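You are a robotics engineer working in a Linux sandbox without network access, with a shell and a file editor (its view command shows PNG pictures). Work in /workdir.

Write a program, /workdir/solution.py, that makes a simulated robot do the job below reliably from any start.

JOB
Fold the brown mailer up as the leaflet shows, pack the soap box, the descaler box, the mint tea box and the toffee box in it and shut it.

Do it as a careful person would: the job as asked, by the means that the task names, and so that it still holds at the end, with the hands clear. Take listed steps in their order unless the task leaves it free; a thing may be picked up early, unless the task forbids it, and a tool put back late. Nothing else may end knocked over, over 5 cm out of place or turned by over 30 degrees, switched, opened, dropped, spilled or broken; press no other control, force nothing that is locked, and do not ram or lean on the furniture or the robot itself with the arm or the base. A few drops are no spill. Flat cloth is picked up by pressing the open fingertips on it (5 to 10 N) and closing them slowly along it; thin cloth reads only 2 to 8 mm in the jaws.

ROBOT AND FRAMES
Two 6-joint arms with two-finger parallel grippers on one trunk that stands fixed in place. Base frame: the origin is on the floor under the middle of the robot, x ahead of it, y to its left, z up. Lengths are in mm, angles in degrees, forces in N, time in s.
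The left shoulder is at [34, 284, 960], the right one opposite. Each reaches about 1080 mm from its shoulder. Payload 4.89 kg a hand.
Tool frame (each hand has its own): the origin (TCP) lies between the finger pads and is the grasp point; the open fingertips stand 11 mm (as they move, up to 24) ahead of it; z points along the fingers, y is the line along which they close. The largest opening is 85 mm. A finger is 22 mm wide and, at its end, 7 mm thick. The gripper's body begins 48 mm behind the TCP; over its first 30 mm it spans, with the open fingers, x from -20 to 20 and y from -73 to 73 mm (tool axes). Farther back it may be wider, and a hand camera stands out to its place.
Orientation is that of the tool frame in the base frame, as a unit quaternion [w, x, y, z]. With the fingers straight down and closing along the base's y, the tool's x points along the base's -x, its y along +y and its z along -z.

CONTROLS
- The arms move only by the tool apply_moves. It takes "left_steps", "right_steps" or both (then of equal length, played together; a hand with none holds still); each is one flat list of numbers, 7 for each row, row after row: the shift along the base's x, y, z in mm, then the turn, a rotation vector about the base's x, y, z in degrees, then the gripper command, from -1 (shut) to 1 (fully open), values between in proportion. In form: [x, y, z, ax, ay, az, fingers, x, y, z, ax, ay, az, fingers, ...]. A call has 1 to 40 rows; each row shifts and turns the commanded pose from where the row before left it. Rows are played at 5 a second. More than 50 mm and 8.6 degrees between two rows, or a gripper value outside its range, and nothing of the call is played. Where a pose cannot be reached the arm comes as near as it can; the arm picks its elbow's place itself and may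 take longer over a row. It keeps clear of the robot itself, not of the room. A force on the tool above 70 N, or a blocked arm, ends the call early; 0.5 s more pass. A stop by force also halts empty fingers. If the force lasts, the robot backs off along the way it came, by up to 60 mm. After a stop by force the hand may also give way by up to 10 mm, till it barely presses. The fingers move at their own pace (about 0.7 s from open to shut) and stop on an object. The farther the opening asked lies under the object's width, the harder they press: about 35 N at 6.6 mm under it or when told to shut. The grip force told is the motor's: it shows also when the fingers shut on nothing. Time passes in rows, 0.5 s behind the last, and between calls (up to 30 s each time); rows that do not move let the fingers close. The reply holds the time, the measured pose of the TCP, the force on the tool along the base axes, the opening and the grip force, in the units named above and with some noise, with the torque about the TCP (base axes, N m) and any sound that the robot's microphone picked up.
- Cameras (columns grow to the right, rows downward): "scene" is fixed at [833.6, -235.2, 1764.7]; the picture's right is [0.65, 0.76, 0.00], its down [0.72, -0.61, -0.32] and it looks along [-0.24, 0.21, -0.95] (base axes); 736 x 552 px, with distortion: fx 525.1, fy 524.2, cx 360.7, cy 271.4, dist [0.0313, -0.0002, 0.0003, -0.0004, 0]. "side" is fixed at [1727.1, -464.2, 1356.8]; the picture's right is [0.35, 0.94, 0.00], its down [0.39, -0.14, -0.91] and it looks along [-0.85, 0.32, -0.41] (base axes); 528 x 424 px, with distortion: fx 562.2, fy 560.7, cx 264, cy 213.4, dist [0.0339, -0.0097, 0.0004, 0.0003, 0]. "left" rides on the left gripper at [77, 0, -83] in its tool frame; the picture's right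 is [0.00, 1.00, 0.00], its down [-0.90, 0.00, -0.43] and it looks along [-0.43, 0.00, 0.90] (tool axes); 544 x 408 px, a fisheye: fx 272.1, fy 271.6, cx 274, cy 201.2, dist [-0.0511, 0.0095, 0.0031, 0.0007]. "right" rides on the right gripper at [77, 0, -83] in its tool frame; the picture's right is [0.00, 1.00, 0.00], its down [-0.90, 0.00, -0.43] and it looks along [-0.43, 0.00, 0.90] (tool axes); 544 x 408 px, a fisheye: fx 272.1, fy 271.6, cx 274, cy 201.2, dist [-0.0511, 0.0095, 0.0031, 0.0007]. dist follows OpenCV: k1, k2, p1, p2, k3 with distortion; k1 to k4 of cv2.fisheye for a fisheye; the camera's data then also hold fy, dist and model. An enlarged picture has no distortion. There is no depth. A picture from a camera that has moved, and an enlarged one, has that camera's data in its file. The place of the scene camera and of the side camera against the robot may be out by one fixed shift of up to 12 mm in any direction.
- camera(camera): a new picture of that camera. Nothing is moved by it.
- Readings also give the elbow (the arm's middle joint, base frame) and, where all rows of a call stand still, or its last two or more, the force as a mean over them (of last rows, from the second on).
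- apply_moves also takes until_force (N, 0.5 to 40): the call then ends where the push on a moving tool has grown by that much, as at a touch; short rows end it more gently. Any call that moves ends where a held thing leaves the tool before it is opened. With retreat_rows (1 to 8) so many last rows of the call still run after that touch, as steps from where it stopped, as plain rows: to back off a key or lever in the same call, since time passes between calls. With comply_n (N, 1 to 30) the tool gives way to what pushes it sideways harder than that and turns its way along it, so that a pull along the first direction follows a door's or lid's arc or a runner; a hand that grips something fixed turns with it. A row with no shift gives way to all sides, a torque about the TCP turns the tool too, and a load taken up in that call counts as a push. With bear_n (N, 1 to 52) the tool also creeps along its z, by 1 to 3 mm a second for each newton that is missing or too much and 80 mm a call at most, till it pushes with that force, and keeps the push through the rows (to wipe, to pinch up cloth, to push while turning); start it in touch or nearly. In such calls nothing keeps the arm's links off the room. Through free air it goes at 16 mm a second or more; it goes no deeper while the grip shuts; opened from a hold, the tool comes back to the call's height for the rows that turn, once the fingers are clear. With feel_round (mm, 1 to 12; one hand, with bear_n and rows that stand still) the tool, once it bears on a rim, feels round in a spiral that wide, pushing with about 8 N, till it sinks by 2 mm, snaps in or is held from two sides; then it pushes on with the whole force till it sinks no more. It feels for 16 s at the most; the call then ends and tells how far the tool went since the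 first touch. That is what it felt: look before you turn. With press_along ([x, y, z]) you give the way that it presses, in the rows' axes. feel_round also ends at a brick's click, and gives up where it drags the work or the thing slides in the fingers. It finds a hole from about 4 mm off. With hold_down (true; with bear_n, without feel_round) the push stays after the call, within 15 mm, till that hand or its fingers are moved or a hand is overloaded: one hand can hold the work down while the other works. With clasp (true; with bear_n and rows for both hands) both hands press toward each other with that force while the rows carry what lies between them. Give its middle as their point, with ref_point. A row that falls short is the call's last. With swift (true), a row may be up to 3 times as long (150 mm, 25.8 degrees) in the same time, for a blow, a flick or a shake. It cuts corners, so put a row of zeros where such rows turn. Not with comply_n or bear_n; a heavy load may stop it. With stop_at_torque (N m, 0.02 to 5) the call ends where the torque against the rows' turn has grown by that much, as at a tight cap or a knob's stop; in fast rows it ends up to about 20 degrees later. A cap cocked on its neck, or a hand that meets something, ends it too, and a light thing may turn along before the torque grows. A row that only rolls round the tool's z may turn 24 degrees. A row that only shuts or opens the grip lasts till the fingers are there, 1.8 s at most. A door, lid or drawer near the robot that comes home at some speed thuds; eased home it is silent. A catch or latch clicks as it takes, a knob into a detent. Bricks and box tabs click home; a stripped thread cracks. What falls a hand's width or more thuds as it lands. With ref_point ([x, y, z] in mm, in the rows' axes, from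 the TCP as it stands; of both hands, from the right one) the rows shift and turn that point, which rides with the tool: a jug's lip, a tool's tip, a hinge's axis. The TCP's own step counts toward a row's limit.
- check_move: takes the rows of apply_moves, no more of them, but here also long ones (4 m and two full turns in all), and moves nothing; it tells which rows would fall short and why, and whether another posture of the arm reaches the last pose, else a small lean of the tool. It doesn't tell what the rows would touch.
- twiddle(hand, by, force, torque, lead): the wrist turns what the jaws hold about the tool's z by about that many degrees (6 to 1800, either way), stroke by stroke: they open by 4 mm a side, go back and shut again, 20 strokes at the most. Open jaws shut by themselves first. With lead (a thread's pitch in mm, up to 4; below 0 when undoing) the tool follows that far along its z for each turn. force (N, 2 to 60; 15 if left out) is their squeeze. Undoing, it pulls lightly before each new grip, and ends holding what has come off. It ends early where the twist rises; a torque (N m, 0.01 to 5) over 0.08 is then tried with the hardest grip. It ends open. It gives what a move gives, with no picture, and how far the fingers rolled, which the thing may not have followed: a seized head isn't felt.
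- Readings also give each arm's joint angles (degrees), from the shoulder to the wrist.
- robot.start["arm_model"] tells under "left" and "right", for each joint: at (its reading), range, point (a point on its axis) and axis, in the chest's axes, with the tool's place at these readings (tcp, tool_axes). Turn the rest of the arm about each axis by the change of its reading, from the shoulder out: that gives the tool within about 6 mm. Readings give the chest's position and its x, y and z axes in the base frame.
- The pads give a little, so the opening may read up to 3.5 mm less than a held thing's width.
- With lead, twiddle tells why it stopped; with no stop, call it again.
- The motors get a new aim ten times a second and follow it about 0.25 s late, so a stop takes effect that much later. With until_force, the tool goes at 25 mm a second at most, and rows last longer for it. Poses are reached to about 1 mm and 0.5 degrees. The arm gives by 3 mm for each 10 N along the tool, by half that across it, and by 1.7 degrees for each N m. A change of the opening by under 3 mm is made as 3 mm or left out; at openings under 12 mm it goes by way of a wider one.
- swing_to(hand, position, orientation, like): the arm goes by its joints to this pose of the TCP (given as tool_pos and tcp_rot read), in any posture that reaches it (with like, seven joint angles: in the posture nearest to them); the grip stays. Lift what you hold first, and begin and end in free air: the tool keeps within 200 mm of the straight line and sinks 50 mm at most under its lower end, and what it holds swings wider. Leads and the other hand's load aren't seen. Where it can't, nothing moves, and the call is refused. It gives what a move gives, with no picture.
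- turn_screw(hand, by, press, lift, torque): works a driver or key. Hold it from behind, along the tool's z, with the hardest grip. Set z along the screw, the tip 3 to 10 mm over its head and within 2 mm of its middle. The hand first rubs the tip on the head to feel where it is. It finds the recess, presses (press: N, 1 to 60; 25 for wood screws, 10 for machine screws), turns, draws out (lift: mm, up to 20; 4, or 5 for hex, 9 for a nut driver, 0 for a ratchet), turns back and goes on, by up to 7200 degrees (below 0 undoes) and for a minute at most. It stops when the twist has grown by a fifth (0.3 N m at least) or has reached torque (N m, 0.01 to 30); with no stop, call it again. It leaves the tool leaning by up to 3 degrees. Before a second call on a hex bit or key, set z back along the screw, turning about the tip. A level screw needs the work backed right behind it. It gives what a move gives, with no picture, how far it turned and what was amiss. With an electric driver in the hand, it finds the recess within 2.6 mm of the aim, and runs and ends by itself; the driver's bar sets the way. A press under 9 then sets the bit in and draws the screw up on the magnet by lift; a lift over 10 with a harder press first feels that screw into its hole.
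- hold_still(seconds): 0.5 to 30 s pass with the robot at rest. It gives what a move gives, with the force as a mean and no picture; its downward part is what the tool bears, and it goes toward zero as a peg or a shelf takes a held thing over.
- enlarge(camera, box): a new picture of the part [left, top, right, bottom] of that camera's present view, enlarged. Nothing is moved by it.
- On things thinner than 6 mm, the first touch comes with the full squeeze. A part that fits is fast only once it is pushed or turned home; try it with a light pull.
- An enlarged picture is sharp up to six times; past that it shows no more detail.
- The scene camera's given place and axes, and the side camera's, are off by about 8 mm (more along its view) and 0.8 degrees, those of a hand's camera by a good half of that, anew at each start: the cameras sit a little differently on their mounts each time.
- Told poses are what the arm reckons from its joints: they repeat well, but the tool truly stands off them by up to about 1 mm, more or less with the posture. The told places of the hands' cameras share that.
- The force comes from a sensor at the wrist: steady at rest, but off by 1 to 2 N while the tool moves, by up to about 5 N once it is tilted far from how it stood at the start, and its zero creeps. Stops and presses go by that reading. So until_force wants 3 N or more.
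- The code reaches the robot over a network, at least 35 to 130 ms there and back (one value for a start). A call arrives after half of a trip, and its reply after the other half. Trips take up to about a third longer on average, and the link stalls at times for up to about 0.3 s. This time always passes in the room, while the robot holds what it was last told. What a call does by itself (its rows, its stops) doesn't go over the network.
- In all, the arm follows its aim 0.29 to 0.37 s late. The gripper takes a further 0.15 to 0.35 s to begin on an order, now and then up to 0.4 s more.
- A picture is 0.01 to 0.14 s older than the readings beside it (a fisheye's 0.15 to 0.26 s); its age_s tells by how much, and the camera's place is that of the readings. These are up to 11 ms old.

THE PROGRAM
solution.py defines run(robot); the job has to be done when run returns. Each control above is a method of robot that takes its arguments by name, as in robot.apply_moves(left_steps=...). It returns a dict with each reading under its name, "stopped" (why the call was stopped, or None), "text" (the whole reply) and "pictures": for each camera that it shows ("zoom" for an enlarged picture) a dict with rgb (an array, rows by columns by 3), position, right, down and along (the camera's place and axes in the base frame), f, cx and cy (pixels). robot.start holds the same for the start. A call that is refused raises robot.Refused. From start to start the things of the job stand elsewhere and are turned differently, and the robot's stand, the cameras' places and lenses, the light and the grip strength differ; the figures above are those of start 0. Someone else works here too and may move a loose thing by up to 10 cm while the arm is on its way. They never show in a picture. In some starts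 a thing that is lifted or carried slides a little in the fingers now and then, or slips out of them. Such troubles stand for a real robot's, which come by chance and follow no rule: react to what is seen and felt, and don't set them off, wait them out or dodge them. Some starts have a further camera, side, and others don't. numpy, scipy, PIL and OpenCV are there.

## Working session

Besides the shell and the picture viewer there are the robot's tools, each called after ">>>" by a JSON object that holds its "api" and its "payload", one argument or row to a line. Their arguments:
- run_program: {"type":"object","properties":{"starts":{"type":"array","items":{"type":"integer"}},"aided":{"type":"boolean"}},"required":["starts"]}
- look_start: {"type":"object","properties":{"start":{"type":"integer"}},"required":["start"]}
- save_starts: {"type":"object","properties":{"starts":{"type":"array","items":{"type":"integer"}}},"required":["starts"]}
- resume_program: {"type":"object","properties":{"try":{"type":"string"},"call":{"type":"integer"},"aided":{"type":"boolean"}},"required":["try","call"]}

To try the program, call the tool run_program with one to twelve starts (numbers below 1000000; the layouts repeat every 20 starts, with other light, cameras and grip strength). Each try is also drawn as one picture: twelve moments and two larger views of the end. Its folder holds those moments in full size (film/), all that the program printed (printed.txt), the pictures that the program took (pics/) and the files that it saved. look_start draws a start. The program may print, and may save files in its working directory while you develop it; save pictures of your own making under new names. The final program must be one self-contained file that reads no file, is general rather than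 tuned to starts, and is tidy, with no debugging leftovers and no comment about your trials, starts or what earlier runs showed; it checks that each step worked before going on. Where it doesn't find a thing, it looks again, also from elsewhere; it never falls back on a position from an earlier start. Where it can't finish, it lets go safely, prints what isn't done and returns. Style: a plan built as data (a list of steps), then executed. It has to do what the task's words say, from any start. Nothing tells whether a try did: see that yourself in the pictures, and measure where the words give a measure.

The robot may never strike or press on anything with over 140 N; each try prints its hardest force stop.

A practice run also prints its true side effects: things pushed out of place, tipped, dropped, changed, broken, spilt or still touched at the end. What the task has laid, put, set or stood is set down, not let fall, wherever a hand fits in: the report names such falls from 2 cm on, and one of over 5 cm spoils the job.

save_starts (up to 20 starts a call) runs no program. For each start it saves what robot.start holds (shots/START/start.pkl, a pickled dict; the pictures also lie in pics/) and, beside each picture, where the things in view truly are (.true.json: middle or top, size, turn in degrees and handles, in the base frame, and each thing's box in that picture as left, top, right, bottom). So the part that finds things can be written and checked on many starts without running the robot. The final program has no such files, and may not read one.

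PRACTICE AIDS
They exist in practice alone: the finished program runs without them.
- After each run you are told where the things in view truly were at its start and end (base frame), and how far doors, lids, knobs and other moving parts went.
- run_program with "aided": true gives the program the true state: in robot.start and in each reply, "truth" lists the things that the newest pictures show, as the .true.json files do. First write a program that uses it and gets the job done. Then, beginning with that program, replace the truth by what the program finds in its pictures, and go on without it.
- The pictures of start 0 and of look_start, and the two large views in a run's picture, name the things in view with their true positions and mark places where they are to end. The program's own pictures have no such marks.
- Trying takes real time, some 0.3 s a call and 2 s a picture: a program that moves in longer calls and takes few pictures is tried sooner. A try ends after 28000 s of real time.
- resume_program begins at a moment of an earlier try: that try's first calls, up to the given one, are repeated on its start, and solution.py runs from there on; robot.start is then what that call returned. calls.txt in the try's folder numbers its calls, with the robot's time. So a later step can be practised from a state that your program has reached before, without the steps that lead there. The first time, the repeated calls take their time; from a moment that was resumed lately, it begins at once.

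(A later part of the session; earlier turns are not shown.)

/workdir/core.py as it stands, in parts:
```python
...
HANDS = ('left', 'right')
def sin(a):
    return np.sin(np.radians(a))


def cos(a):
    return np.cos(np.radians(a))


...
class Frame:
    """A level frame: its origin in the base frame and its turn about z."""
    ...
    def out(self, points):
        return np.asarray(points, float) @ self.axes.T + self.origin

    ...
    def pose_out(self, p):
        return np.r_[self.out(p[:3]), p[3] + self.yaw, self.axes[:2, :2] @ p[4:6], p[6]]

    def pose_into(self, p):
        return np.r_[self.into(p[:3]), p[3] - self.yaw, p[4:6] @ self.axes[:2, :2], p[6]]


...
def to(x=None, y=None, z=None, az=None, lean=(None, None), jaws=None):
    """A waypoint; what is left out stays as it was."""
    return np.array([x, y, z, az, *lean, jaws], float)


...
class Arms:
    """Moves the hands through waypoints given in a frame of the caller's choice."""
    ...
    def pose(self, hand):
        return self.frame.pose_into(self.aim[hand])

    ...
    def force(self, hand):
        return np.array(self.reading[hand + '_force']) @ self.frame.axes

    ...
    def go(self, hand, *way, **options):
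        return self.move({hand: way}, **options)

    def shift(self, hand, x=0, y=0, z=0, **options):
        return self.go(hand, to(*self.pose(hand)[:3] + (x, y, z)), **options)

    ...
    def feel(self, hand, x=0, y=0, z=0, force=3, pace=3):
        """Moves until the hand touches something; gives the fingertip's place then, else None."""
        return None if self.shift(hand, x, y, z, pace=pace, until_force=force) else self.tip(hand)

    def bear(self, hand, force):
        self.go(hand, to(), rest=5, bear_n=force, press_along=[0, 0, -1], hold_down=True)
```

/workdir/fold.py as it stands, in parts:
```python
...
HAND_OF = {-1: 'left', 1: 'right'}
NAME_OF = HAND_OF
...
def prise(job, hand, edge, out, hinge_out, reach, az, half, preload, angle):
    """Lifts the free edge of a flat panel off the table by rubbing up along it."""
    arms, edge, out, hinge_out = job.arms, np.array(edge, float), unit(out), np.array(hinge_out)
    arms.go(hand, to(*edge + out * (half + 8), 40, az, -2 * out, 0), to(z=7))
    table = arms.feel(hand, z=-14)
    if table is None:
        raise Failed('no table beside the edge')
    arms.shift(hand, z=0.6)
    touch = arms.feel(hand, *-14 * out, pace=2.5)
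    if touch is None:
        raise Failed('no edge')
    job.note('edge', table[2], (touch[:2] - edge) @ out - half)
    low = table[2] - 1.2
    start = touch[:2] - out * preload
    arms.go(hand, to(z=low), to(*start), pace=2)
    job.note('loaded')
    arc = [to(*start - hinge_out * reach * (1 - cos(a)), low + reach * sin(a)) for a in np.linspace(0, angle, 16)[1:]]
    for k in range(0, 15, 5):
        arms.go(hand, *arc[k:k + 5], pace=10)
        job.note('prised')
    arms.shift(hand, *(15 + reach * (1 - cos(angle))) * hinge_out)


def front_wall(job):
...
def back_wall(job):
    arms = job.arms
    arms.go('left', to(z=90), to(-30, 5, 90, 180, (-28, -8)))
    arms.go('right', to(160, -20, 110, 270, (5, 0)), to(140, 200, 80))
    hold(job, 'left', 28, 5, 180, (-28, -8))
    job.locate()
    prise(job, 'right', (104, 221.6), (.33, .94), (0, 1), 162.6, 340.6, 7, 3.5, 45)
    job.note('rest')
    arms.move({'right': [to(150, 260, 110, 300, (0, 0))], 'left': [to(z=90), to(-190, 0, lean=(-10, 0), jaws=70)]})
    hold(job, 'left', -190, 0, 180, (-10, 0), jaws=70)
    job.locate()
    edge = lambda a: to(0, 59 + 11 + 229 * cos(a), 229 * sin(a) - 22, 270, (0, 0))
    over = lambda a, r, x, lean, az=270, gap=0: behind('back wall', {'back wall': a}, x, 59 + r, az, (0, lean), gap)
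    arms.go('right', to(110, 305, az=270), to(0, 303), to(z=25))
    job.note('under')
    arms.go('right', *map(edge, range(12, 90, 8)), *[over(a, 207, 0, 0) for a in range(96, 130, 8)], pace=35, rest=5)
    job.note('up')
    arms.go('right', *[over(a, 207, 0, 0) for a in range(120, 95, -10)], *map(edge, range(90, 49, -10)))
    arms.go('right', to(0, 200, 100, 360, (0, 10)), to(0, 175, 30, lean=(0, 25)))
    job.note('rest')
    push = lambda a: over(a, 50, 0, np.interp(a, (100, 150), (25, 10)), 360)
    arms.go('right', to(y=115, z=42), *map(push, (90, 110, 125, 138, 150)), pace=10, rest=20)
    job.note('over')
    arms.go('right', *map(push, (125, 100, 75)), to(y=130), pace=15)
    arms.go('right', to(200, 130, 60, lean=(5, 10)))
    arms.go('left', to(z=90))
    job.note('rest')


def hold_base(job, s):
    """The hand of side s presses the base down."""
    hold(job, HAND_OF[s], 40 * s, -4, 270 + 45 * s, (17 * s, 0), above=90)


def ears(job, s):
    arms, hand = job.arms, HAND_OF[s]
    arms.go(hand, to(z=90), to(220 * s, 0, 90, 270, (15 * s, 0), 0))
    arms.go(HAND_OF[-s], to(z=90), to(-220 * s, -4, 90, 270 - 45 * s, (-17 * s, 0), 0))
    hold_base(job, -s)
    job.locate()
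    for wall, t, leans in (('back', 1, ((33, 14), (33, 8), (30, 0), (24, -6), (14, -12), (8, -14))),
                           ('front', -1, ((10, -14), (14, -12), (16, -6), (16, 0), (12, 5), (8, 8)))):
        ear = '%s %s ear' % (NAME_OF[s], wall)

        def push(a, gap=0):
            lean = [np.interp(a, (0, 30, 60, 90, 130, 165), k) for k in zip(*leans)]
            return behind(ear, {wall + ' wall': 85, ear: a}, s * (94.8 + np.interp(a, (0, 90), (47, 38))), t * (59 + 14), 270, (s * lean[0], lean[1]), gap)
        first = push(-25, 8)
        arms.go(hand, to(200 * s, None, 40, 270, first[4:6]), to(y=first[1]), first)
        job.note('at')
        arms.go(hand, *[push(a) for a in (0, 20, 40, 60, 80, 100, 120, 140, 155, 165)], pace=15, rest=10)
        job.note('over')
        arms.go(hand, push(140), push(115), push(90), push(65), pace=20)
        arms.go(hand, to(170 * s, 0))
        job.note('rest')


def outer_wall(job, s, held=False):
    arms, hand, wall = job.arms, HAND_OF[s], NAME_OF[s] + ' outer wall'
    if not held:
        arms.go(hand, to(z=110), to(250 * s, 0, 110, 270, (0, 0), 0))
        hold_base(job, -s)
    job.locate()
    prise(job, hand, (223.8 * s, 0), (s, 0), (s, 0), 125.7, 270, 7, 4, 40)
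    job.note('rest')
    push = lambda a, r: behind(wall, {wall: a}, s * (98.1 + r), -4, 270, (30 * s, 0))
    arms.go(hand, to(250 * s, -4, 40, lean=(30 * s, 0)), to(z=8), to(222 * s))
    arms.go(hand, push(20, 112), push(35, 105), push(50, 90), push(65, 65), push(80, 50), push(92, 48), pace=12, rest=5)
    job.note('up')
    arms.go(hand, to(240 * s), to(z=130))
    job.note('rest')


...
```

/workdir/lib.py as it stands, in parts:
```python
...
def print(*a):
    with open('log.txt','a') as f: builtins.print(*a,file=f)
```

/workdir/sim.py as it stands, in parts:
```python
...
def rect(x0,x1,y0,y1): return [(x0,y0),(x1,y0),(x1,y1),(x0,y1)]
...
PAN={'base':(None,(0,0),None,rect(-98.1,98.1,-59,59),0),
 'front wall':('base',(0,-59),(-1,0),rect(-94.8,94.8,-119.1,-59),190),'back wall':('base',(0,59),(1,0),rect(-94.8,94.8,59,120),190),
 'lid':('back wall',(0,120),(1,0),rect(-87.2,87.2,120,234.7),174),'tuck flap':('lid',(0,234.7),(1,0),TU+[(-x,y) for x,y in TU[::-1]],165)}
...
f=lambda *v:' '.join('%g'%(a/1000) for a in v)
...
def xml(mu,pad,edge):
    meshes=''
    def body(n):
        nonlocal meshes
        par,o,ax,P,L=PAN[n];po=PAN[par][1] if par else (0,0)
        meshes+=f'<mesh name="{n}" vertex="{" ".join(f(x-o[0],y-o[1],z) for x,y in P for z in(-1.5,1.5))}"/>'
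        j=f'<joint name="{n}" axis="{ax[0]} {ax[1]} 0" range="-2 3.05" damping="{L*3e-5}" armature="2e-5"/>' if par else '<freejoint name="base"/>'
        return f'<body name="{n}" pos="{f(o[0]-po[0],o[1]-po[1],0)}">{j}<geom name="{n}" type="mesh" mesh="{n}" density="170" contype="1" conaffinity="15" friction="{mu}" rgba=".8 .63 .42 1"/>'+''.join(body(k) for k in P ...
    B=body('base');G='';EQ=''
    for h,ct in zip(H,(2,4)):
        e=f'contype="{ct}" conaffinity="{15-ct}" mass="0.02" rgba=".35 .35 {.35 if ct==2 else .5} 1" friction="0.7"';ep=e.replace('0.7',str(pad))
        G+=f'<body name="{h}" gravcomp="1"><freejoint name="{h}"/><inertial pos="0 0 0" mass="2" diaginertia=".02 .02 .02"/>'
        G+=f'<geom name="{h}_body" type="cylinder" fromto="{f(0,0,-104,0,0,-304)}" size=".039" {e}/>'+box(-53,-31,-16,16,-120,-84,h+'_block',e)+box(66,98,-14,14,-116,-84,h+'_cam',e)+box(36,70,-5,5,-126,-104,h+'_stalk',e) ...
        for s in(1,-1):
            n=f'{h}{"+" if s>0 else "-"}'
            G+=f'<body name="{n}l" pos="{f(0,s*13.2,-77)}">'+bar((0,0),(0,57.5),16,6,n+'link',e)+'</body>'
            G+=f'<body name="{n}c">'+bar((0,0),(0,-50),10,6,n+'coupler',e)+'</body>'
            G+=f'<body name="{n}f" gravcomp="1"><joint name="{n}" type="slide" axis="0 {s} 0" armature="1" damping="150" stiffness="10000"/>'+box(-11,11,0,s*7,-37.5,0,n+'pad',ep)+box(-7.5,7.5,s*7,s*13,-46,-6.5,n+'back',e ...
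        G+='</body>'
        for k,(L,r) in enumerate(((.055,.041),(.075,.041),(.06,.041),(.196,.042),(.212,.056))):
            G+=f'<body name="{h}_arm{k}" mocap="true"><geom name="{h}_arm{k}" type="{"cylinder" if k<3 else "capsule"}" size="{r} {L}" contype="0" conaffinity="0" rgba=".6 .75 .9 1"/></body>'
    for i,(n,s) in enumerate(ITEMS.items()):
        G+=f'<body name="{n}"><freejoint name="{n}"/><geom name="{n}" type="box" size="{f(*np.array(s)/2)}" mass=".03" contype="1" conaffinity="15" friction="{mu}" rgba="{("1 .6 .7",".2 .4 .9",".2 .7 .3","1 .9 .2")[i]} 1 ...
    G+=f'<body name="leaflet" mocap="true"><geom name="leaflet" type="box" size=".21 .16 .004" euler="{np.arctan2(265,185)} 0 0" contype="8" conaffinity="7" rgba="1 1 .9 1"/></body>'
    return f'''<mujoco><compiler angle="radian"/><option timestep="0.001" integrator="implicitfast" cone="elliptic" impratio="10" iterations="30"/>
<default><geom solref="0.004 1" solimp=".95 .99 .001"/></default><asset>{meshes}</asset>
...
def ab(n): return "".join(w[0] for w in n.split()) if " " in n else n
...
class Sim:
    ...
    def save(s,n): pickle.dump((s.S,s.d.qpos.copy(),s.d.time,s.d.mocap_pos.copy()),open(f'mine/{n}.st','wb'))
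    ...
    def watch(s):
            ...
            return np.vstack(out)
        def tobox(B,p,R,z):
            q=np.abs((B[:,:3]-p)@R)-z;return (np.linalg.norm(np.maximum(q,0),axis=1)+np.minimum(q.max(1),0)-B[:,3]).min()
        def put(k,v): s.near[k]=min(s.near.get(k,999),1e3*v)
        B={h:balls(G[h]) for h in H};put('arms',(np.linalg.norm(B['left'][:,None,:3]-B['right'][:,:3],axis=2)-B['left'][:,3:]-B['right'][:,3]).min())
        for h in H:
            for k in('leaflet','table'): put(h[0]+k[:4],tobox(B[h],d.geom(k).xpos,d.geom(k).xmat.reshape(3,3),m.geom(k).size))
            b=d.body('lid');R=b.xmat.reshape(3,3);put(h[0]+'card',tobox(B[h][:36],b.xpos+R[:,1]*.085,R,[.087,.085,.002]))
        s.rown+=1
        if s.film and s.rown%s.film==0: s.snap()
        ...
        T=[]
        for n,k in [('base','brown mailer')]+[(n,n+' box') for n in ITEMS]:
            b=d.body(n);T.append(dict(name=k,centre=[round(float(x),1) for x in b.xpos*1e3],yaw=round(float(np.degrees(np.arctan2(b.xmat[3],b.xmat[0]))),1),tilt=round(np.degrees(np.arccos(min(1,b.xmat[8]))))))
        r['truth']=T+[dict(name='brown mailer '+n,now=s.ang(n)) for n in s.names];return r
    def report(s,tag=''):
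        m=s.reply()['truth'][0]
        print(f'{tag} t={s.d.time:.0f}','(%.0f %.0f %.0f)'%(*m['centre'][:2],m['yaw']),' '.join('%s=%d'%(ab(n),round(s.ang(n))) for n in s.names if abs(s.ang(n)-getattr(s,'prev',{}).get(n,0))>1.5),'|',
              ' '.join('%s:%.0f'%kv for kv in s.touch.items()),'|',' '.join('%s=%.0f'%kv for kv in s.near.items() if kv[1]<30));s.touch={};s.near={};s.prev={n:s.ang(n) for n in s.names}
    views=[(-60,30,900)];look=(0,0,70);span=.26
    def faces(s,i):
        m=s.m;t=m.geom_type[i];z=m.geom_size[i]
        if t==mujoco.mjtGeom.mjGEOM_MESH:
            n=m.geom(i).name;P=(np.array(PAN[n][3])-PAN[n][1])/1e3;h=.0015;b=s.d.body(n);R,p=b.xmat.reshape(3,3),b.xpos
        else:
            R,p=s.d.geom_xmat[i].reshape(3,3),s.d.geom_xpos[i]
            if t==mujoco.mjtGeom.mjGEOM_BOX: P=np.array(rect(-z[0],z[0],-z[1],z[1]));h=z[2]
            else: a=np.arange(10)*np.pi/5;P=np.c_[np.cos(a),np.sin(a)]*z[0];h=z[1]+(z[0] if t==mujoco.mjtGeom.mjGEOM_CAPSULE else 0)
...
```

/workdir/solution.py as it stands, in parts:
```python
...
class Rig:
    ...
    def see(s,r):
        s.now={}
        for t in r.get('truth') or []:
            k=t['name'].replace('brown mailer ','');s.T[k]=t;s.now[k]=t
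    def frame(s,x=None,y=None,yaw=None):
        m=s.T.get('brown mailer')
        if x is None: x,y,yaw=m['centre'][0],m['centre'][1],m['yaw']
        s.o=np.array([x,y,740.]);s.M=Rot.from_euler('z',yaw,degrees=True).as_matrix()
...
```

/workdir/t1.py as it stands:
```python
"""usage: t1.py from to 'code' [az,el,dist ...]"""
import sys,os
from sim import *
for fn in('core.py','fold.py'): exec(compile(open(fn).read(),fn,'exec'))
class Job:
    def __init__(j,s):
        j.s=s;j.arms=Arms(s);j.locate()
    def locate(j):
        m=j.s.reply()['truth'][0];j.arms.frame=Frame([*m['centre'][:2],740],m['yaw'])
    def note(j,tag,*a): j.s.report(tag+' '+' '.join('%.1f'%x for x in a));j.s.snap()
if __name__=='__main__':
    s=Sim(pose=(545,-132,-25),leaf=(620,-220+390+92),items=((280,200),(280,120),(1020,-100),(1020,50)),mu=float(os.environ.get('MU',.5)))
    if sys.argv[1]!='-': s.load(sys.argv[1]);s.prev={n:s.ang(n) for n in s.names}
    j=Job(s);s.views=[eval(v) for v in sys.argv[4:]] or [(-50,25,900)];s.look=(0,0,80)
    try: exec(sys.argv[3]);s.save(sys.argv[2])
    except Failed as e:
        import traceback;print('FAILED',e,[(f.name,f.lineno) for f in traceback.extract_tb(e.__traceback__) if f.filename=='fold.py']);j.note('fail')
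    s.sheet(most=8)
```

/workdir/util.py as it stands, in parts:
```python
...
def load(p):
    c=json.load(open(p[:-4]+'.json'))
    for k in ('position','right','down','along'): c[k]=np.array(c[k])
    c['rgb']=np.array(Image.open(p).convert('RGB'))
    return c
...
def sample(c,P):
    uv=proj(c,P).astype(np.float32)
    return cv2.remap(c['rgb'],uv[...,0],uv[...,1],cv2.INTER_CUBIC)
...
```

```bash
cd /workdir && python - <<'E'
s=open('sim.py').read()
s=s.replace("        s.rown+=1","""        for n in s.mind:
            b=d.body(n);P=np.array(PAN[n][3],float)-PAN[n][1];P=np.vstack([np.linspace(P[k-1],P[k],12) for k in range(len(P))]);P=np.vstack([P.mean(0)+(P-P.mean(0))*k for k in(1,.75,.5,.25)]);P=np.c_[P/1e3@b.xmat.reshape(3,3)[:,:2].T+b.xpos,np.full(len(P),.0015)]
            for h in H:
                for k in('_cam','_block','_palm','+coupler','-coupler','+link','-link'): put(h[0].upper()+k[1:4]+'~'+ab(n),.02+tobox(P,d.geom(h+k).xpos,d.geom(h+k).xmat.reshape(3,3),m.geom(h+k).size))
                q=(P[:,:3]-d.geom(h+'_body').xpos)@d.geom(h+'_body').xmat.reshape(3,3);put(h[0].upper()+'bod~'+ab(n),.0185+np.hypot(np.maximum(0,np.hypot(q[:,0],q[:,1])-.039),np.maximum(0,abs(q[:,2])-.1)).min())
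        s.rown+=1""").replace("    views=[(-60","    mind=['lid','tuck flap','left lid wing','right lid wing']\n    views=[(-60").replace("'%s=%.0f'%kv for kv in s.near.items()","'%s=%.0f'%(kv[0],kv[1]-20*('~' in kv[0])) for kv in s.near.items()")
open('sim.py','w').write(s)
s=open('fold.py').read()
s=s.replace("((33, 14), (33, 8), (30, 0), (24, -6), (14, -12), (8, -14))","((42, 5), (42, -4), (38, -14), (26, -18), (14, -18), (8, -18))").replace("(16, 0), (12, 5), (8, 8))","(16, 0), (12, 3), (8, 3))").replace("(17 * s, 0), above","(17 * s, -6), above").replace("(-17 * s, 0), 0","(-17 * s, -6), 0")
s=s.replace("arc = [to(*start - hinge_out","arc = [to(*start + out * preload * .45 * min(1, a / 12) - hinge_out")
s=s.replace("to(200 * s, None, 40,","to(180 * s, None, 40,")
open('fold.py','w').write(s)
E
python t1.py a b 'back_wall(j)' | tail -n +5;python t1.py b c 'ears(j,1);ears(j,-1)'; python t1.py c d 'outer_wall(j,-1,True);outer_wall(j,1)';python t1.py d e 'roll(j,1,True)' '(-90,3,500)'
```

```text
prised  t=43 (547 -130 -24) bw=28 lid=23 | L>base:31 R>rlw:3 | 
rest  t=45 (547 -130 -24) bw=8 lid=7 | L>base:30 | 
under  t=55 (547 -130 -24)  | L>liw:30 | arms=7 Rlin~tf=9
up  t=60 (546 -131 -24) bw=111 lid=23 tf=2 | L>liw:31 R>tf:1 | Rlin~tf=8
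rest  t=66 (546 -131 -24) bw=53 lid=10 tf=0 | R>tf:1 L>liw:30 R+coupler>tf:0 | Rcou~lid=8 Rcou~tf=-0
over  t=75 (545 -134 -25) bw=144 lid=12 lbe=-16 rbe=-16 | L>liw:31 R+coupler>lid:1 R+back>bw:2 R>bw:14 | Rcou~lid=0
rest  t=81 (545 -134 -25) bw=79 lid=10 lbe=-6 rbe=-6 | R>bw:3 L>liw:30 R+back>bw:1 R+coupler>lid:0 | Rcou~lid=1
at  t=95 (545 -134 -25)  | L>base:33 | rlim=21 arms=29 rtabl=30
over  t=101 (545 -133 -24) rbe=159 | L>base:34 R>rbe:2 R+back>rbe:3 | lcard=23 rtabl=27 Lblo~lid=3 Lbod~lid=8 Rblo~lid=9 Lbod~tf=6 Lcou~llw=9 Lbod~llw=9 Rblo~rlw=4 Rcou~rlw=5
rest  t=104 (545 -133 -24) rbe=88 | L>base:33 R>rbe:1 R+back>rbe:0 | 
at  t=107 (545 -132 -24)  | L>base:32 | 
over  t=113 (545 -132 -24) fw=77 rfe=166 | L>base:33 R>rfe:1 R+back>rfe:2 | 
rest  t=116 (545 -132 -24) fw=81 rfe=91 | L>base:34 R>rfe:1 R+back>rfe:1 | 
at  t=128 (545 -132 -24)  | R>base:32 | ltabl=30
over  t=135 (545 -132 -24) bw=75 lbe=160 | R>base:31 L>lbe:2 L-back>lbe:1 | ltabl=27 Lblo~lid=6 Rblo~lid=10 Lblo~llw=4 Lcou~llw=8
rest  t=138 (545 -132 -24) bw=79 lbe=89 | R>base:31 L>lbe:1 L-back>lbe:0 | 
at  t=140 (545 -132 -24)  | R>base:31 | 
over  t=146 (545 -132 -24) fw=78 lfe=163 | R>base:31 L>lfe:1 L-back>lfe:2 | 
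rest  t=149 (545 -132 -24) fw=81 lfe=90 | R>base:32 L>lfe:1 L-back>lfe:0 | 
edge 0.2 -0.1 t=154 (546 -132 -24)  | R>base:31 L>table:2 L>liw:3 | 
loaded  t=156 (546 -132 -24)  | L>table:5 R>base:31 L>liw:6 | 
prised  t=157 (546 -132 -24) low=6 lwt=7 liw=7 | R>base:30 L>liw:9 | 
prised  t=159 (546 -132 -24) low=17 lwt=12 liw=9 | R>base:30 L>liw:4 | 
prised  t=161 (546 -132 -24) low=30 | R>base:32 L>liw:2 | 
rest  t=162 (546 -132 -24) low=12 lwt=3 liw=1 | R>base:30 | 
up  t=168 (549 -131 -25) fw=50 bw=44 lfe=129 lbe=124 low=114 lwt=-64 liw=-9 | R>base:36 L-back>liw:4 L-coupler>liw:122 L-link>liw:114 | 
rest  t=170 (548 -131 -24) fw=62 bw=50 lfe=90 lbe=89 low=57 lwt=-24 liw=1 | R>base:31 L-link>liw:26 L-coupler>liw:28 | 
edge 0.2 -0.4 t=183 (550 -128 -23)  | L>base:37 R>table:3 R>riw:3 | 
loaded  t=185 (549 -128 -23)  | R>table:5 L>base:31 R>riw:6 | 
prised  t=187 (549 -128 -23) row=7 rwt=7 riw=6 | L>base:30 R>riw:8 | 
prised  t=188 (549 -128 -23) row=1 rwt=1 riw=0 | L>base:36 R>riw:4 | 
prised  t=190 (549 -127 -22)  | L>base:30 | 
rest  t=191 (549 -127 -22)  | L>base:30 | 
up  t=198 (549 -124 -21)  | L>base:31 R>riw:0 | 
rest  t=199 (549 -124 -20)  | L>base:30 | 
up  t=205 (548 -122 -19)  | L>base:31 | 
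roll  t=206 (548 -122 -19)  | L>base:31 | 
roll  t=207 (548 -121 -19)  | L>base:31 | lcard=30
roll  t=208 (548 -121 -19)  | L>base:30 | lcard=29
roll  t=209 (548 -121 -18)  | L>base:31 | lcard=28
roll  t=210 (548 -120 -18)  | L>base:31 | arms=28 lcard=28
roll  t=212 (548 -120 -18)  | L>base:32 | arms=28 lcard=27
roll  t=213 (548 -120 -18)  | L>base:30 | arms=29 lcard=27
roll  t=214 (548 -120 -18)  | L>base:32 | lcard=27
pinch  t=215 (548 -120 -18) rfe=88 | L>base:31 R>rfe:70 | lcard=27
rest  t=217 (548 -119 -18) rfe=91 | L>base:31 | lcard=26
```

```bash
cd /workdir && python - <<'E'
s=open('sim.py').read()
s=s.replace('iterations="30"/>','iterations="30"><flag multiccd="enable"/></option>')
# base as a box for steady contact
s=s.replace("""        return f'<body name="{n}" pos="{f(o[0]-po[0],o[1]-po[1],0)}">{j}<geom name="{n}" type="mesh" mesh="{n}" ""","""        Q=np.array(P)-o;g=f'type="box" pos="{f(*Q.mean(0),0)}" size="{f(*np.ptp(Q,axis=0)/2,1.5)}"' if n.split()[-1] in('base','lid','top') or 'outer' in n or n in('front wall','back wall') else f'type="mesh" mesh="{n}"'
        return f'<body name="{n}" pos="{f(o[0]-po[0],o[1]-po[1],0)}">{j}<geom name="{n}" {g} """)
open('sim.py','w').write(s)
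s=open('fold.py').read()
a=s.index("def outer_wall(");b=s.index("    job.note('up')\n    for p in (at(90")
s=s[:a]+'''def under_edge(hinge, out, reach, angle, lean, half, az=270, overlap=20):
    """The pose at which the free edge of a panel raised by this angle lies against the shut fingers' side."""
    far = reach * cos(angle) - overlap * sin(lean) + half * cos(lean)
    return to(*np.add(hinge, np.multiply(out, far)), reach * sin(angle) - overlap * cos(lean) - half * sin(lean),
              az, np.multiply(out, lean), 0)


def outer_wall(job, s, held=False):
    arms, hand, wall = job.arms, HAND_OF[s], NAME_OF[s] + ' outer wall'
    if not held:
        arms.go(hand, to(z=110), to(250 * s, 0, 110, 270, (0, 0), 0))
        hold_base(job, -s)
    job.locate()
    y = -4 if s < 0 else -31
    reach = 125 if s < 0 else 128
    edge = lambda a: under_edge((98.1 * s, y), (s, 0), reach, a, np.interp(a, (15, 60), (10 if s < 0 else 32, 0)), 13)
    if s < 0:
        prise(job, hand, (223.8 * s, 0), (s, 0), (s, 0), 125.7, 270, 7, 3.5, 45)
        job.note('rest')
    first = 13 if s < 0 else -5
    arms.go(hand, edge(first) + (8 * s, 0, 50, 0, 0, 0, 0), edge(first) + (8 * s, 0, 0, 0, 0, 0, 0))
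    arms.go(hand, *map(edge, np.linspace(first, 93, 12)), pace=25, rest=5)
    job.note('up')
    arms.go(hand, *map(edge, (80, 65, 50, 35)), to(z=130))
    job.note('rest')


def roll(job, s, held=False):
    arms, hand, wall = job.arms, HAND_OF[s], NAME_OF[s] + ' outer wall'
    if not held:
        arms.go(hand, to(z=130), to(230 * s, 0, 130, 270, (0, 0), 0))
        hold_base(job, -s)
    job.locate()
    # x is the place of the inner finger's pad
    at = lambda x, z, w, lean=0: to(s * (x + w / 2 * cos(lean)), -3, z - w / 2 * sin(lean), 270, (s * lean, -5), w)
    arms.go(hand, at(222, 130, 0), at(222, 45, 0))
    arms.go(hand, at(200, 68, 0), at(174, 88, 0), at(143, 100, 0), at(111, 104, 0), pace=20)
'''+s[b:]
s=s.replace("(17 * s, -6), above=90","(17 * s, -6), above=125").replace("40 * s, -4, 270 + 45","42 * s, -8, 270 + 45")
open('fold.py','w').write(s)
E
python t1.py c d 'outer_wall(j,-1,True);outer_wall(j,1)'| tail -n +5;python t1.py d e 's.look=(70,0,60);s.span=.12;roll(j,1,True)' '(-90,3,700)'
```

```text
prised  t=160 (546 -132 -24) low=39 lwt=8 | R>base:40 L-back>liw:1 | 
rest  t=162 (546 -132 -24) low=21 lwt=-3 liw=-1 | R>base:38 | 
up  t=167 (547 -132 -24) low=73 lwt=35 liw=8 | R>base:41 L-back>liw:2 | 
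rest  t=169 (546 -132 -24) low=24 lwt=16 liw=-1 | R>base:41 L-back>liw:0 | 
up  t=184 (545 -131 -24) low=18 row=75 rwt=24 riw=17 | L>base:33 R+back>riw:2 | rtabl=27
rest  t=186 (546 -132 -24) row=26 rwt=10 riw=6 | L>base:33 R+back>riw:0 | 
up  t=190 (545 -131 -24) row=72 rwt=25 riw=17 | L>base:33 R+back>riw:2 | 
roll  t=191 (544 -131 -24) row=83 | L>base:33 R+back>riw:2 R>riw:2 | 
roll  t=192 (545 -131 -24) row=87 rwt=44 riw=20 | L>base:33 R>riw:3 | Rblo~tf=4
roll  t=194 (544 -131 -24) rbe=92 row=90 rwt=66 | L>base:33 R>riw:3 | Rblo~lid=6 Rblo~tf=3
roll  t=195 (544 -131 -24) rwt=88 | L>base:33 R>riw:2 | Rblo~lid=6 Rblo~tf=5 Rblo~rlw=7
roll  t=196 (544 -131 -24) rwt=103 | L>base:33 R>riw:2 | Rblo~lid=8 Rblo~tf=7 Rblo~rlw=8
roll  t=197 (545 -131 -24) rfe=90 rwt=106 riw=35 | L>base:33 R>riw:2 | Rblo~lid=9 Rblo~tf=8 Rblo~rlw=9
roll  t=198 (545 -131 -24) riw=52 | L>base:33 R>riw:2 | Rblo~lid=9 Rblo~tf=9 Rblo~rlw=10
roll  t=199 (545 -131 -24) riw=64 | L>base:33 R>riw:2 | 
pinch  t=201 (545 -132 -24) rwt=91 riw=90 | L>base:35 R>row:38 R>riw:36 | 
rest  t=203 (545 -132 -24)  | L>base:33 | Rblo~lid=7 Rblo~tf=2 Rblo~rlw=8
```

```bash
cd /workdir && cat > r1.py <<'E'
from util import *
x=np.arange(50,1250,4.);y=np.arange(620,-440,-4.);X,Y=np.meshgrid(x,y);P=np.stack([X,Y,X*0+740],-1);F=[]
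for i in range(20):
    c=load(f'shots/{i}/pics/000_scene.png');im=sample(c,P).copy();cv2.putText(im,str(i),(2,14),0,.5,(255,0,0),2);F.append(im)
    print(i,c['position'].round(),round(c['f']),c['rgb'].shape[:2],end=' | ')
Image.fromarray(np.vstack([np.hstack(F[i:i+5]) for i in range(0,20,5)])).save('mine/rect.png')
E
python r1.py
```

```text
0 [ 834. -235. 1765.] 525 (552, 736) | 1 [ 918. -208. 1717.] 507 (552, 736) | 2 [ 768.   -5. 1793.] 606 (552, 736) | 3 [ 650. -284. 1741.] 587 (552, 736) | 4 [ 765. -169. 1719.] 532 (552, 736) | 5 [ 442. -272. 1742.] 472 (552, 736) | 6 [ 702. -109. 1737.] 569 (552, 736) | 7 [ 779. -241. 1741.] 565 (552, 736) | 8 [ 466. -139. 1776.] 368 (552, 736) | 9 [ 498. -302. 1691.] 631 (552, 736) | 10 [ 793. -373. 2083.] 743 (552, 736) | 11 [ 901. -256. 1732.] 500 (552, 736) | 12 [ 819. -310. 1728.] 636 (552, 736) | 13 [ 640. -326. 1775.] 663 (552, 736) | 14 [ 782. -193. 1765.] 534 (552, 736) | 15 [ 557. -194. 1780.] 616 (552, 736) | 16 [ 775. -296. 1679.] 676 (552, 736) | 17 [ 552. -122. 1773.] 648 (552, 736) | 18 [ 679. -189. 1778.] 592 (552, 736) | 19 [ 764. -236. 1732.] 575 (552, 736) | 
```

View /workdir/mine/rect.png

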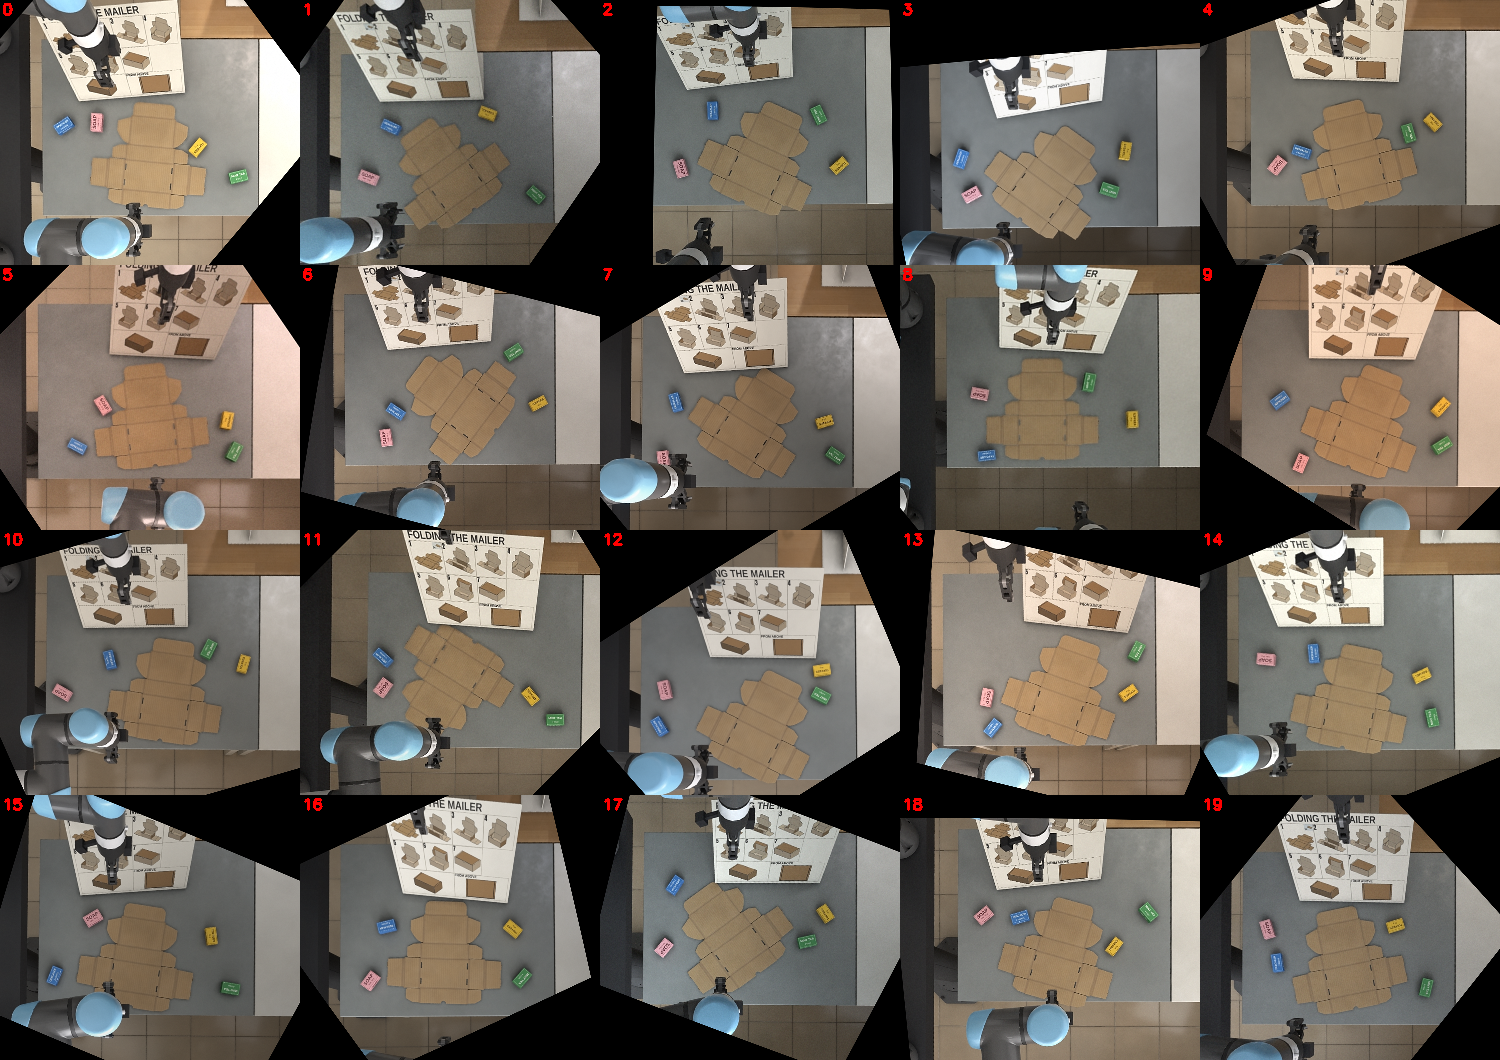

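```bash
cd /workdir && cat > dev.py <<'E'

import builtins, traceback
def log(*a):
    with open('log.txt','a') as f: builtins.print(*a,file=f)
class Count:
    def __init__(s,r): s._r=r;s.n=0;s.T={};s.start=r.start;s.Refused=r.Refused;s.sounds=[];s.see(r.start)
    def see(s,r):
        for t in r.get('truth') or []: s.T[t['name'].replace('brown mailer ','')]=t
        for k in r:
            if 'sound' in k or 'heard' in k: s.sounds.append(str(r[k]))
    def __getattr__(s,k):
        def f(**kw):
            s.n+=1;r=getattr(s._r,k)(**kw);s.see(r)
            if 'short' in r['text'] and k!='check_move': log('  SHORT',s.n,[l for l in r['text'].split('\n') if 'short' in l][0][:200])
            return r
        return f
class DevJob:
    def __init__(j,robot):
        j.r=Count(robot);j.arms=Arms(j.r);j.prev={};j.cams={}
        for c in('side','scene'):
            try: j.cams[c]=robot.start['pictures'].get(c) or j.r.camera(camera=c)['pictures'][c]
            except robot.Refused: pass
        j.locate()
    def locate(j):
        m=j.r.T['brown mailer'];j.arms.frame=Frame([*m['centre'][:2],740],m['yaw'])
    def zoom(j,cam='scene',P=(0,0,50),half=200):
        if cam not in j.cams: cam='scene'
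        c=j.cams[cam];d=j.arms.frame.out(P)-c['position'];z=d@c['along']
        u=c['f']*(d@c['right'])/z+c['cx'];v=c['f']*(d@c['down'])/z+c['cy'];r=c['f']*half/z;H,W=c['rgb'].shape[:2]
        return j.r.enlarge(camera=cam,box=[max(0,int(u-r)),max(0,int(v-.75*r)),min(W,int(u+r)),min(H,int(v+.75*r))])
    def note(j,tag,*a):
        f=lambda v,p='%.0f':'('+' '.join(p%x for x in v)+')';T=j.r.T;m=T.get('brown mailer');now={k:t['now'] for k,t in T.items() if 'now' in t}
        log('#%d t%.0f'%(j.r.n,j.arms.reading['clock']),tag,*['%.1f'%x for x in a],f([*m['centre'],m['yaw'],m['tilt']]) if m else '',*[h[0].upper()+f(j.arms.force(h)) for h in HANDS],
            *['%s=%d'%(''.join(w[0] for w in k.split()) if ' ' in k else k,v) for k,v in now.items() if abs(v-j.prev.get(k,0))>=1],*j.r.sounds);j.prev=now;j.r.sounds.clear()
def drag(job,x,y,yaw):
    arms=job.arms;job.locate();f=arms.frame
    arms.go('right',to(0,25,120,200-(f.yaw+yaw)/2+f.yaw-f.yaw,(0,0),85),to(z=18));arms.feel('right',z=-22,force=5,pace=5);arms.bear('right',15);job.note('pressed')
    goal=Frame([x,y,740],yaw).pose_out(arms.pose('right'))
    arms.go('right',f.pose_into(goal),pace=12,bear_n=15,press_along=[0,0,-1]);job.note('dragged');arms.shift('right',z=100);job.locate();job.note('free')
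def run(robot):
    j=DevJob(robot)
    try: exp(j)
    except Exception: log(traceback.format_exc()[-600:]);j.note('fail')
E
cat > exp.py <<'E'
def exp(j):
    a=j.arms;edge=-240 if a.frame.origin[0]<640 else -258
    a.go('left',a.frame.pose_into(to(380,120,1050,180,(0,0),0)))
    drag(j,545,edge+88,-25)
    front_wall(j);j.zoom();back_wall(j);j.zoom();ears(j,1);ears(j,-1);j.zoom();outer_wall(j,-1,True);outer_wall(j,1);j.zoom();roll(j,1,True);j.zoom();roll(j,-1);j.zoom()
E
cat core.py fold.py dev.py exp.py > solution.py
```

```text
(no output)
```

>>> {"api": "run_program", "payload": {
  "starts": [0,14],
  "aided": true
}}

```text
start 0: the program ran to its end; ended at 12 s after 6 calls; force stops 0; side effects: none; picture: runs/009_start0/film.png
truly, at the start (base frame, mm): brown mailer middle [632.0, -95.0, 741.0], turned -5.0 degrees; soap box middle [433.0, 116.0, 749.0], turned 87.0 degrees; brown mailer inside top [632.0, -91.0, 743.0], turned -5.0 degrees; descaler box middle [303.0, 104.0, 748.0], turned 34.0 degrees; mint tea box middle [987.0, -96.0, 749.0], turned 14.0 degrees; toffee box middle [829.0, 18.0, 748.0], turned -130.0 degrees; leaflet middle [562.0, 314.0, 873.0], turned 5.0 degrees; brown mailer tuck flap middle [657.0, 166.0, 741.0], turned to -0.0 degrees (shut 90.0, open 0.0); brown mailer left lid wing middle [540.0, 93.0, 741.0], turned to 0.0 degrees (shut 90.0, open 0.0); brown mailer front wall middle [623.0, -184.0, 741.0], turned to 0.0 degrees (shut 90.0, open 0.0); brown mailer right front ear middle [744.0, -194.0, 741.0], turned to -0.0 degrees (shut 90.0, open 0.0); brown mailer lid middle [649.0, 82.0, 741.0], turned to -0.0 degrees (shut 90.0, open 0.0); brown mailer left front ear middle [503.0,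 -171.0, 741.0], turned to -0.0 degrees (shut 90.0, open 0.0); brown mailer left back ear middle [519.0, 4.0, 741.0], turned to 0.0 degrees (shut 90.0, open 0.0); brown mailer back wall middle [640.0, -6.0, 741.0], turned to -0.0 degrees (shut 90.0, open 0.0); brown mailer right outer wall middle [760.0, -107.0, 741.0], turned to -0.0 degrees (shut 90.0, open 0.0)
truly, at the end (base frame, mm): brown mailer middle [563.0, -142.0, 741.0], turned -19.0 degrees; soap box middle [433.0, 116.0, 749.0], turned 87.0 degrees; brown mailer inside top [565.0, -138.0, 743.0], turned -19.0 degrees; descaler box middle [303.0, 104.0, 748.0], turned 34.0 degrees; mint tea box middle [987.0, -96.0, 749.0], turned 14.0 degrees; toffee box middle [829.0, 18.0, 748.0], turned -130.0 degrees; brown mailer back wall middle [592.0, -57.0, 741.0], turned to 0.0 degrees (shut 90.0, open 0.0); brown mailer front wall middle [535.0, -226.0, 742.0], turned to 0.1 degrees (shut 90.0, open 0.0); brown mailer left outer wall middle [441.0, -100.0, 742.0], turned to 0.3 degrees (shut 90.0, open 0.0); brown mailer left back ear middle [477.0, -19.0, 742.0], turned to 0.0 degrees (shut 90.0, open 0.0); brown mailer right outer wall middle [686.0, -183.0, 742.0], turned to 0.0 degrees (shut 90.0, open 0.0); brown mailer left front ear middle [420.0, -186.0, 742.0], turned to 0.0 degrees (shut 90.0, open 0.0); brown mailer left wall top middle [409.0, -90.0, 742.0], turned to -0.0 degrees (shut 90.0, open 0.0); brown mailer right back ear middle [706.0, -97.0, 742.0], turned to 0.0 degrees (shut 90.0, open 0.0); brown mailer right front ear middle [650.0, -264.0, 742.0], turned to 0.0 degrees (shut 90.0, open 0.0); brown mailer lid middle [620.0, 27.0, 742.0], turned to 0.0 degrees (shut 90.0, open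 0.0)
truly, parts that move: brown mailer tuck flap turns from 90 (shut) to 0 (open) degrees: -0 at the start, -0 to -0 on the way, -0 at the end; brown mailer left lid wing turns from 90 (shut) to 0 (open) degrees: 0 at the start, 0 to 0 on the way, 0 at the end; brown mailer front wall turns from 90 (shut) to 0 (open) degrees: 0 at the start, 0 to 0.1 on the way, 0.1 at the end; brown mailer right front ear turns from 90 (shut) to 0 (open) degrees: -0 at the start, -0 to -0 on the way, 0 at the end; brown mailer lid turns from 90 (shut) to 0 (open) degrees: -0 at the start, -0 to -0 on the way, 0 at the end; brown mailer left front ear turns from 90 (shut) to 0 (open) degrees: -0 at the start, -0 to -0 on the way, 0 at the end; brown mailer left back ear turns from 90 (shut) to 0 (open) degrees: 0 at the start, 0 to 0 on the way, 0 at the end; brown mailer back wall turns from 90 (shut) to 0 (open) degrees: -0 at the start, -0 to -0 on the way, 0 at the end

start 14: the program ran to its end; ended at 15 s after 7 calls; force stops 1, the hardest at 83 N; side effects: none; picture: runs/009_start14/film.png
truly, at the start (base frame, mm): brown mailer middle [649.0, -125.0, 741.0], turned -12.0 degrees; soap box middle [326.0, 112.0, 749.0], turned 175.0 degrees; brown mailer inside top [650.0, -121.0, 743.0], turned -12.0 degrees; descaler box middle [515.0, 133.0, 748.0], turned 95.0 degrees; mint tea box middle [979.0, -124.0, 749.0], turned 102.0 degrees; toffee box middle [940.0, 43.0, 748.0], turned 25.0 degrees; leaflet middle [582.0, 340.0, 873.0], turned 0.0 degrees; brown mailer left front ear middle [512.0, -186.0, 741.0], turned to -0.0 degrees (shut 90.0, open 0.0); brown mailer front wall middle [630.0, -212.0, 741.0], turned to 0.0 degrees (shut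 90.0, open 0.0); brown mailer tuck flap middle [704.0, 131.0, 741.0], turned to -0.0 degrees (shut 90.0, open 0.0); brown mailer left outer wall middle [523.0, -98.0, 741.0], turned to -0.0 degrees (shut 90.0, open 0.0); brown mailer left wall top middle [490.0, -91.0, 741.0], turned to 0.0 degrees (shut 90.0, open 0.0); brown mailer left inner wall middle [457.0, -84.0, 741.0], turned to 0.0 degrees (shut 90.0, open 0.0); brown mailer left lid wing middle [579.0, 72.0, 741.0], turned to 0.0 degrees (shut 90.0, open 0.0); brown mailer lid middle [686.0, 48.0, 741.0], turned to -0.0 degrees (shut 90.0, open 0.0); brown mailer left back ear middle [549.0, -14.0, 741.0], turned to 0.0 degrees (shut 90.0, open 0.0)
truly, at the end (base frame, mm): brown mailer middle [560.0, -164.0, 741.0], turned -22.0 degrees; soap box middle [326.0, 112.0, 749.0], turned 175.0 degrees; brown mailer inside top [562.0, -161.0, 743.0], turned -22.0 degrees; descaler box middle [515.0, 133.0, 748.0], turned 95.0 degrees; mint tea box middle [979.0, -124.0, 749.0], turned 102.0 degrees; toffee box middle [940.0, 43.0, 748.0], turned 25.0 degrees; brown mailer back wall middle [593.0, -81.0, 742.0], turned to 0.0 degrees (shut 90.0, open 0.0); brown mailer front wall middle [527.0, -247.0, 742.0], turned to 0.2 degrees (shut 90.0, open 0.0); brown mailer left back ear middle [480.0, -38.0, 742.0], turned to 0.0 degrees (shut 90.0, open 0.0); brown mailer right outer wall middle [680.0, -212.0, 742.0], turned to 0.1 degrees (shut 90.0, open 0.0); brown mailer left outer wall middle [440.0, -117.0, 742.0], turned to 0.2 degrees (shut 90.0, open 0.0); brown mailer right back ear middle [705.0, -127.0, 742.0], turned to 0.0 degrees (shut 90.0, open 0.0); brown mailer right front ear middle [640.0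, -291.0, 742.0], turned to 0.0 degrees (shut 90.0, open 0.0); brown mailer lid middle [626.0, 1.0, 742.0], turned to -0.0 degrees (shut 90.0, open 0.0); brown mailer right wall top middle [711.0, -224.0, 742.0], turned to -0.0 degrees (shut 90.0, open 0.0); brown mailer left lid wing middle [524.0, 42.0, 742.0], turned to 0.0 degrees (shut 90.0, open 0.0)
truly, parts that move: brown mailer left front ear turns from 90 (shut) to 0 (open) degrees: -0 at the start, -0 to -0 on the way, 0 at the end; brown mailer front wall turns from 90 (shut) to 0 (open) degrees: 0 at the start, 0 to 0.2 on the way, 0.2 at the end; brown mailer tuck flap turns from 90 (shut) to 0 (open) degrees: -0 at the start, -0 to -0 on the way, -0 at the end; brown mailer left outer wall turns from 90 (shut) to 0 (open) degrees: -0 at the start, -0 to 0.2 on the way, 0.2 at the end; brown mailer left wall top turns from 90 (shut) to 0 (open) degrees: 0 at the start, 0 to 0 on the way, 0 at the end; brown mailer left inner wall turns from 90 (shut) to 0 (open) degrees: 0 at the start, 0 to 0 on the way, 0 at the end; brown mailer left lid wing turns from 90 (shut) to 0 (open) degrees: 0 at the start, 0 to 0 on the way, 0 at the end; brown mailer lid turns from 90 (shut) to 0 (open) degrees: -0 at the start, -0 to -0 on the way, -0 at the end
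```

```bash
cd /workdir && for d in runs/009*; do cut -c1-260 $d/log.txt; cut -c1-200 $d/calls.txt; done
```

```text
#4 t8 pressed (632 -95 741 -5 0) L(0 -0 -0) R(-4 -2 14)
#5 t11 dragged (564 -141 741 -19 0) L(-1 -1 0) R(4 3 14)
                   ~~~~~~~~~~^^^^^^^^^^^^^^^
  File "solution.py", line 155, in shift
    return self.go(hand, to(*self.pose(hand)[:3] + (x, y, z)), **options)
           ~~~~~~~^^^^^^^^^^^^^^^^^^^^^^^^^^^^^^^^^^^^^^^^^^^^^^^^^^^^^^^
  File "solution.py", line 152, in go
    return self.move({hand: way}, **options)
           ~~~~~~~~~^^^^^^^^^^^^^^^^^^^^^^^^
  File "solution.py", line 148, in move
    raise Failed('the arm was stopped: %s' % stopped)
<run_path>.Failed: the arm was stopped: stopped in row 3 (right hand): the held thing left the tool; the commanded pose is now the measured one

#6 t12 fail (563 -142 741 -19 0) L(-0 -1 -0) R(-1 -0 -1)
1 1.8 s apply_moves
2 4.3 s apply_moves
3 6.1 s apply_moves
4 8.1 s apply_moves
5 10.6 s apply_moves
6 11.7 s apply_moves
#4 t8 pressed (649 -125 741 -12 0) L(-0 -0 -0) R(-5 -3 16)
#5 t11 dragged (561 -164 741 -22 0) L(0 -1 -0) R(4 4 13)
#6 t12 free (560 -164 741 -22 0) L(0 -1 -0) R(-1 0 -1)
lution.py", line 232, in hold
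    arms.go(hand, to(x, y, above, az, lean, jaws), to(z=18))
    ~~~~~~~^^^^^^^^^^^^^^^^^^^^^^^^^^^^^^^^^^^^^^^^^^^^^^^^^
  File "solution.py", line 152, in go
    return self.move({hand: way}, **options)
           ~~~~~~~~~^^^^^^^^^^^^^^^^^^^^^^^^
  File "solution.py", line 148, in move
    raise Failed('the arm was stopped: %s' % stopped)
<run_path>.Failed: the arm was stopped: stopped in row 10 (right hand): the force on the tool passed its limit at 83 N (the readings are from after the stop) (hand on the other arm); the commanded pose is now the measured one

#7 t15 fail (560 -164 741 -22 0) L(-5 9 -6) R(6 -9 -2)
1 2.3 s apply_moves
2 4.7 s apply_moves
3 6.4 s apply_moves
4 8.3 s apply_moves
5 10.9 s apply_moves
6 12.2 s apply_moves
7 14.7 s apply_moves
```

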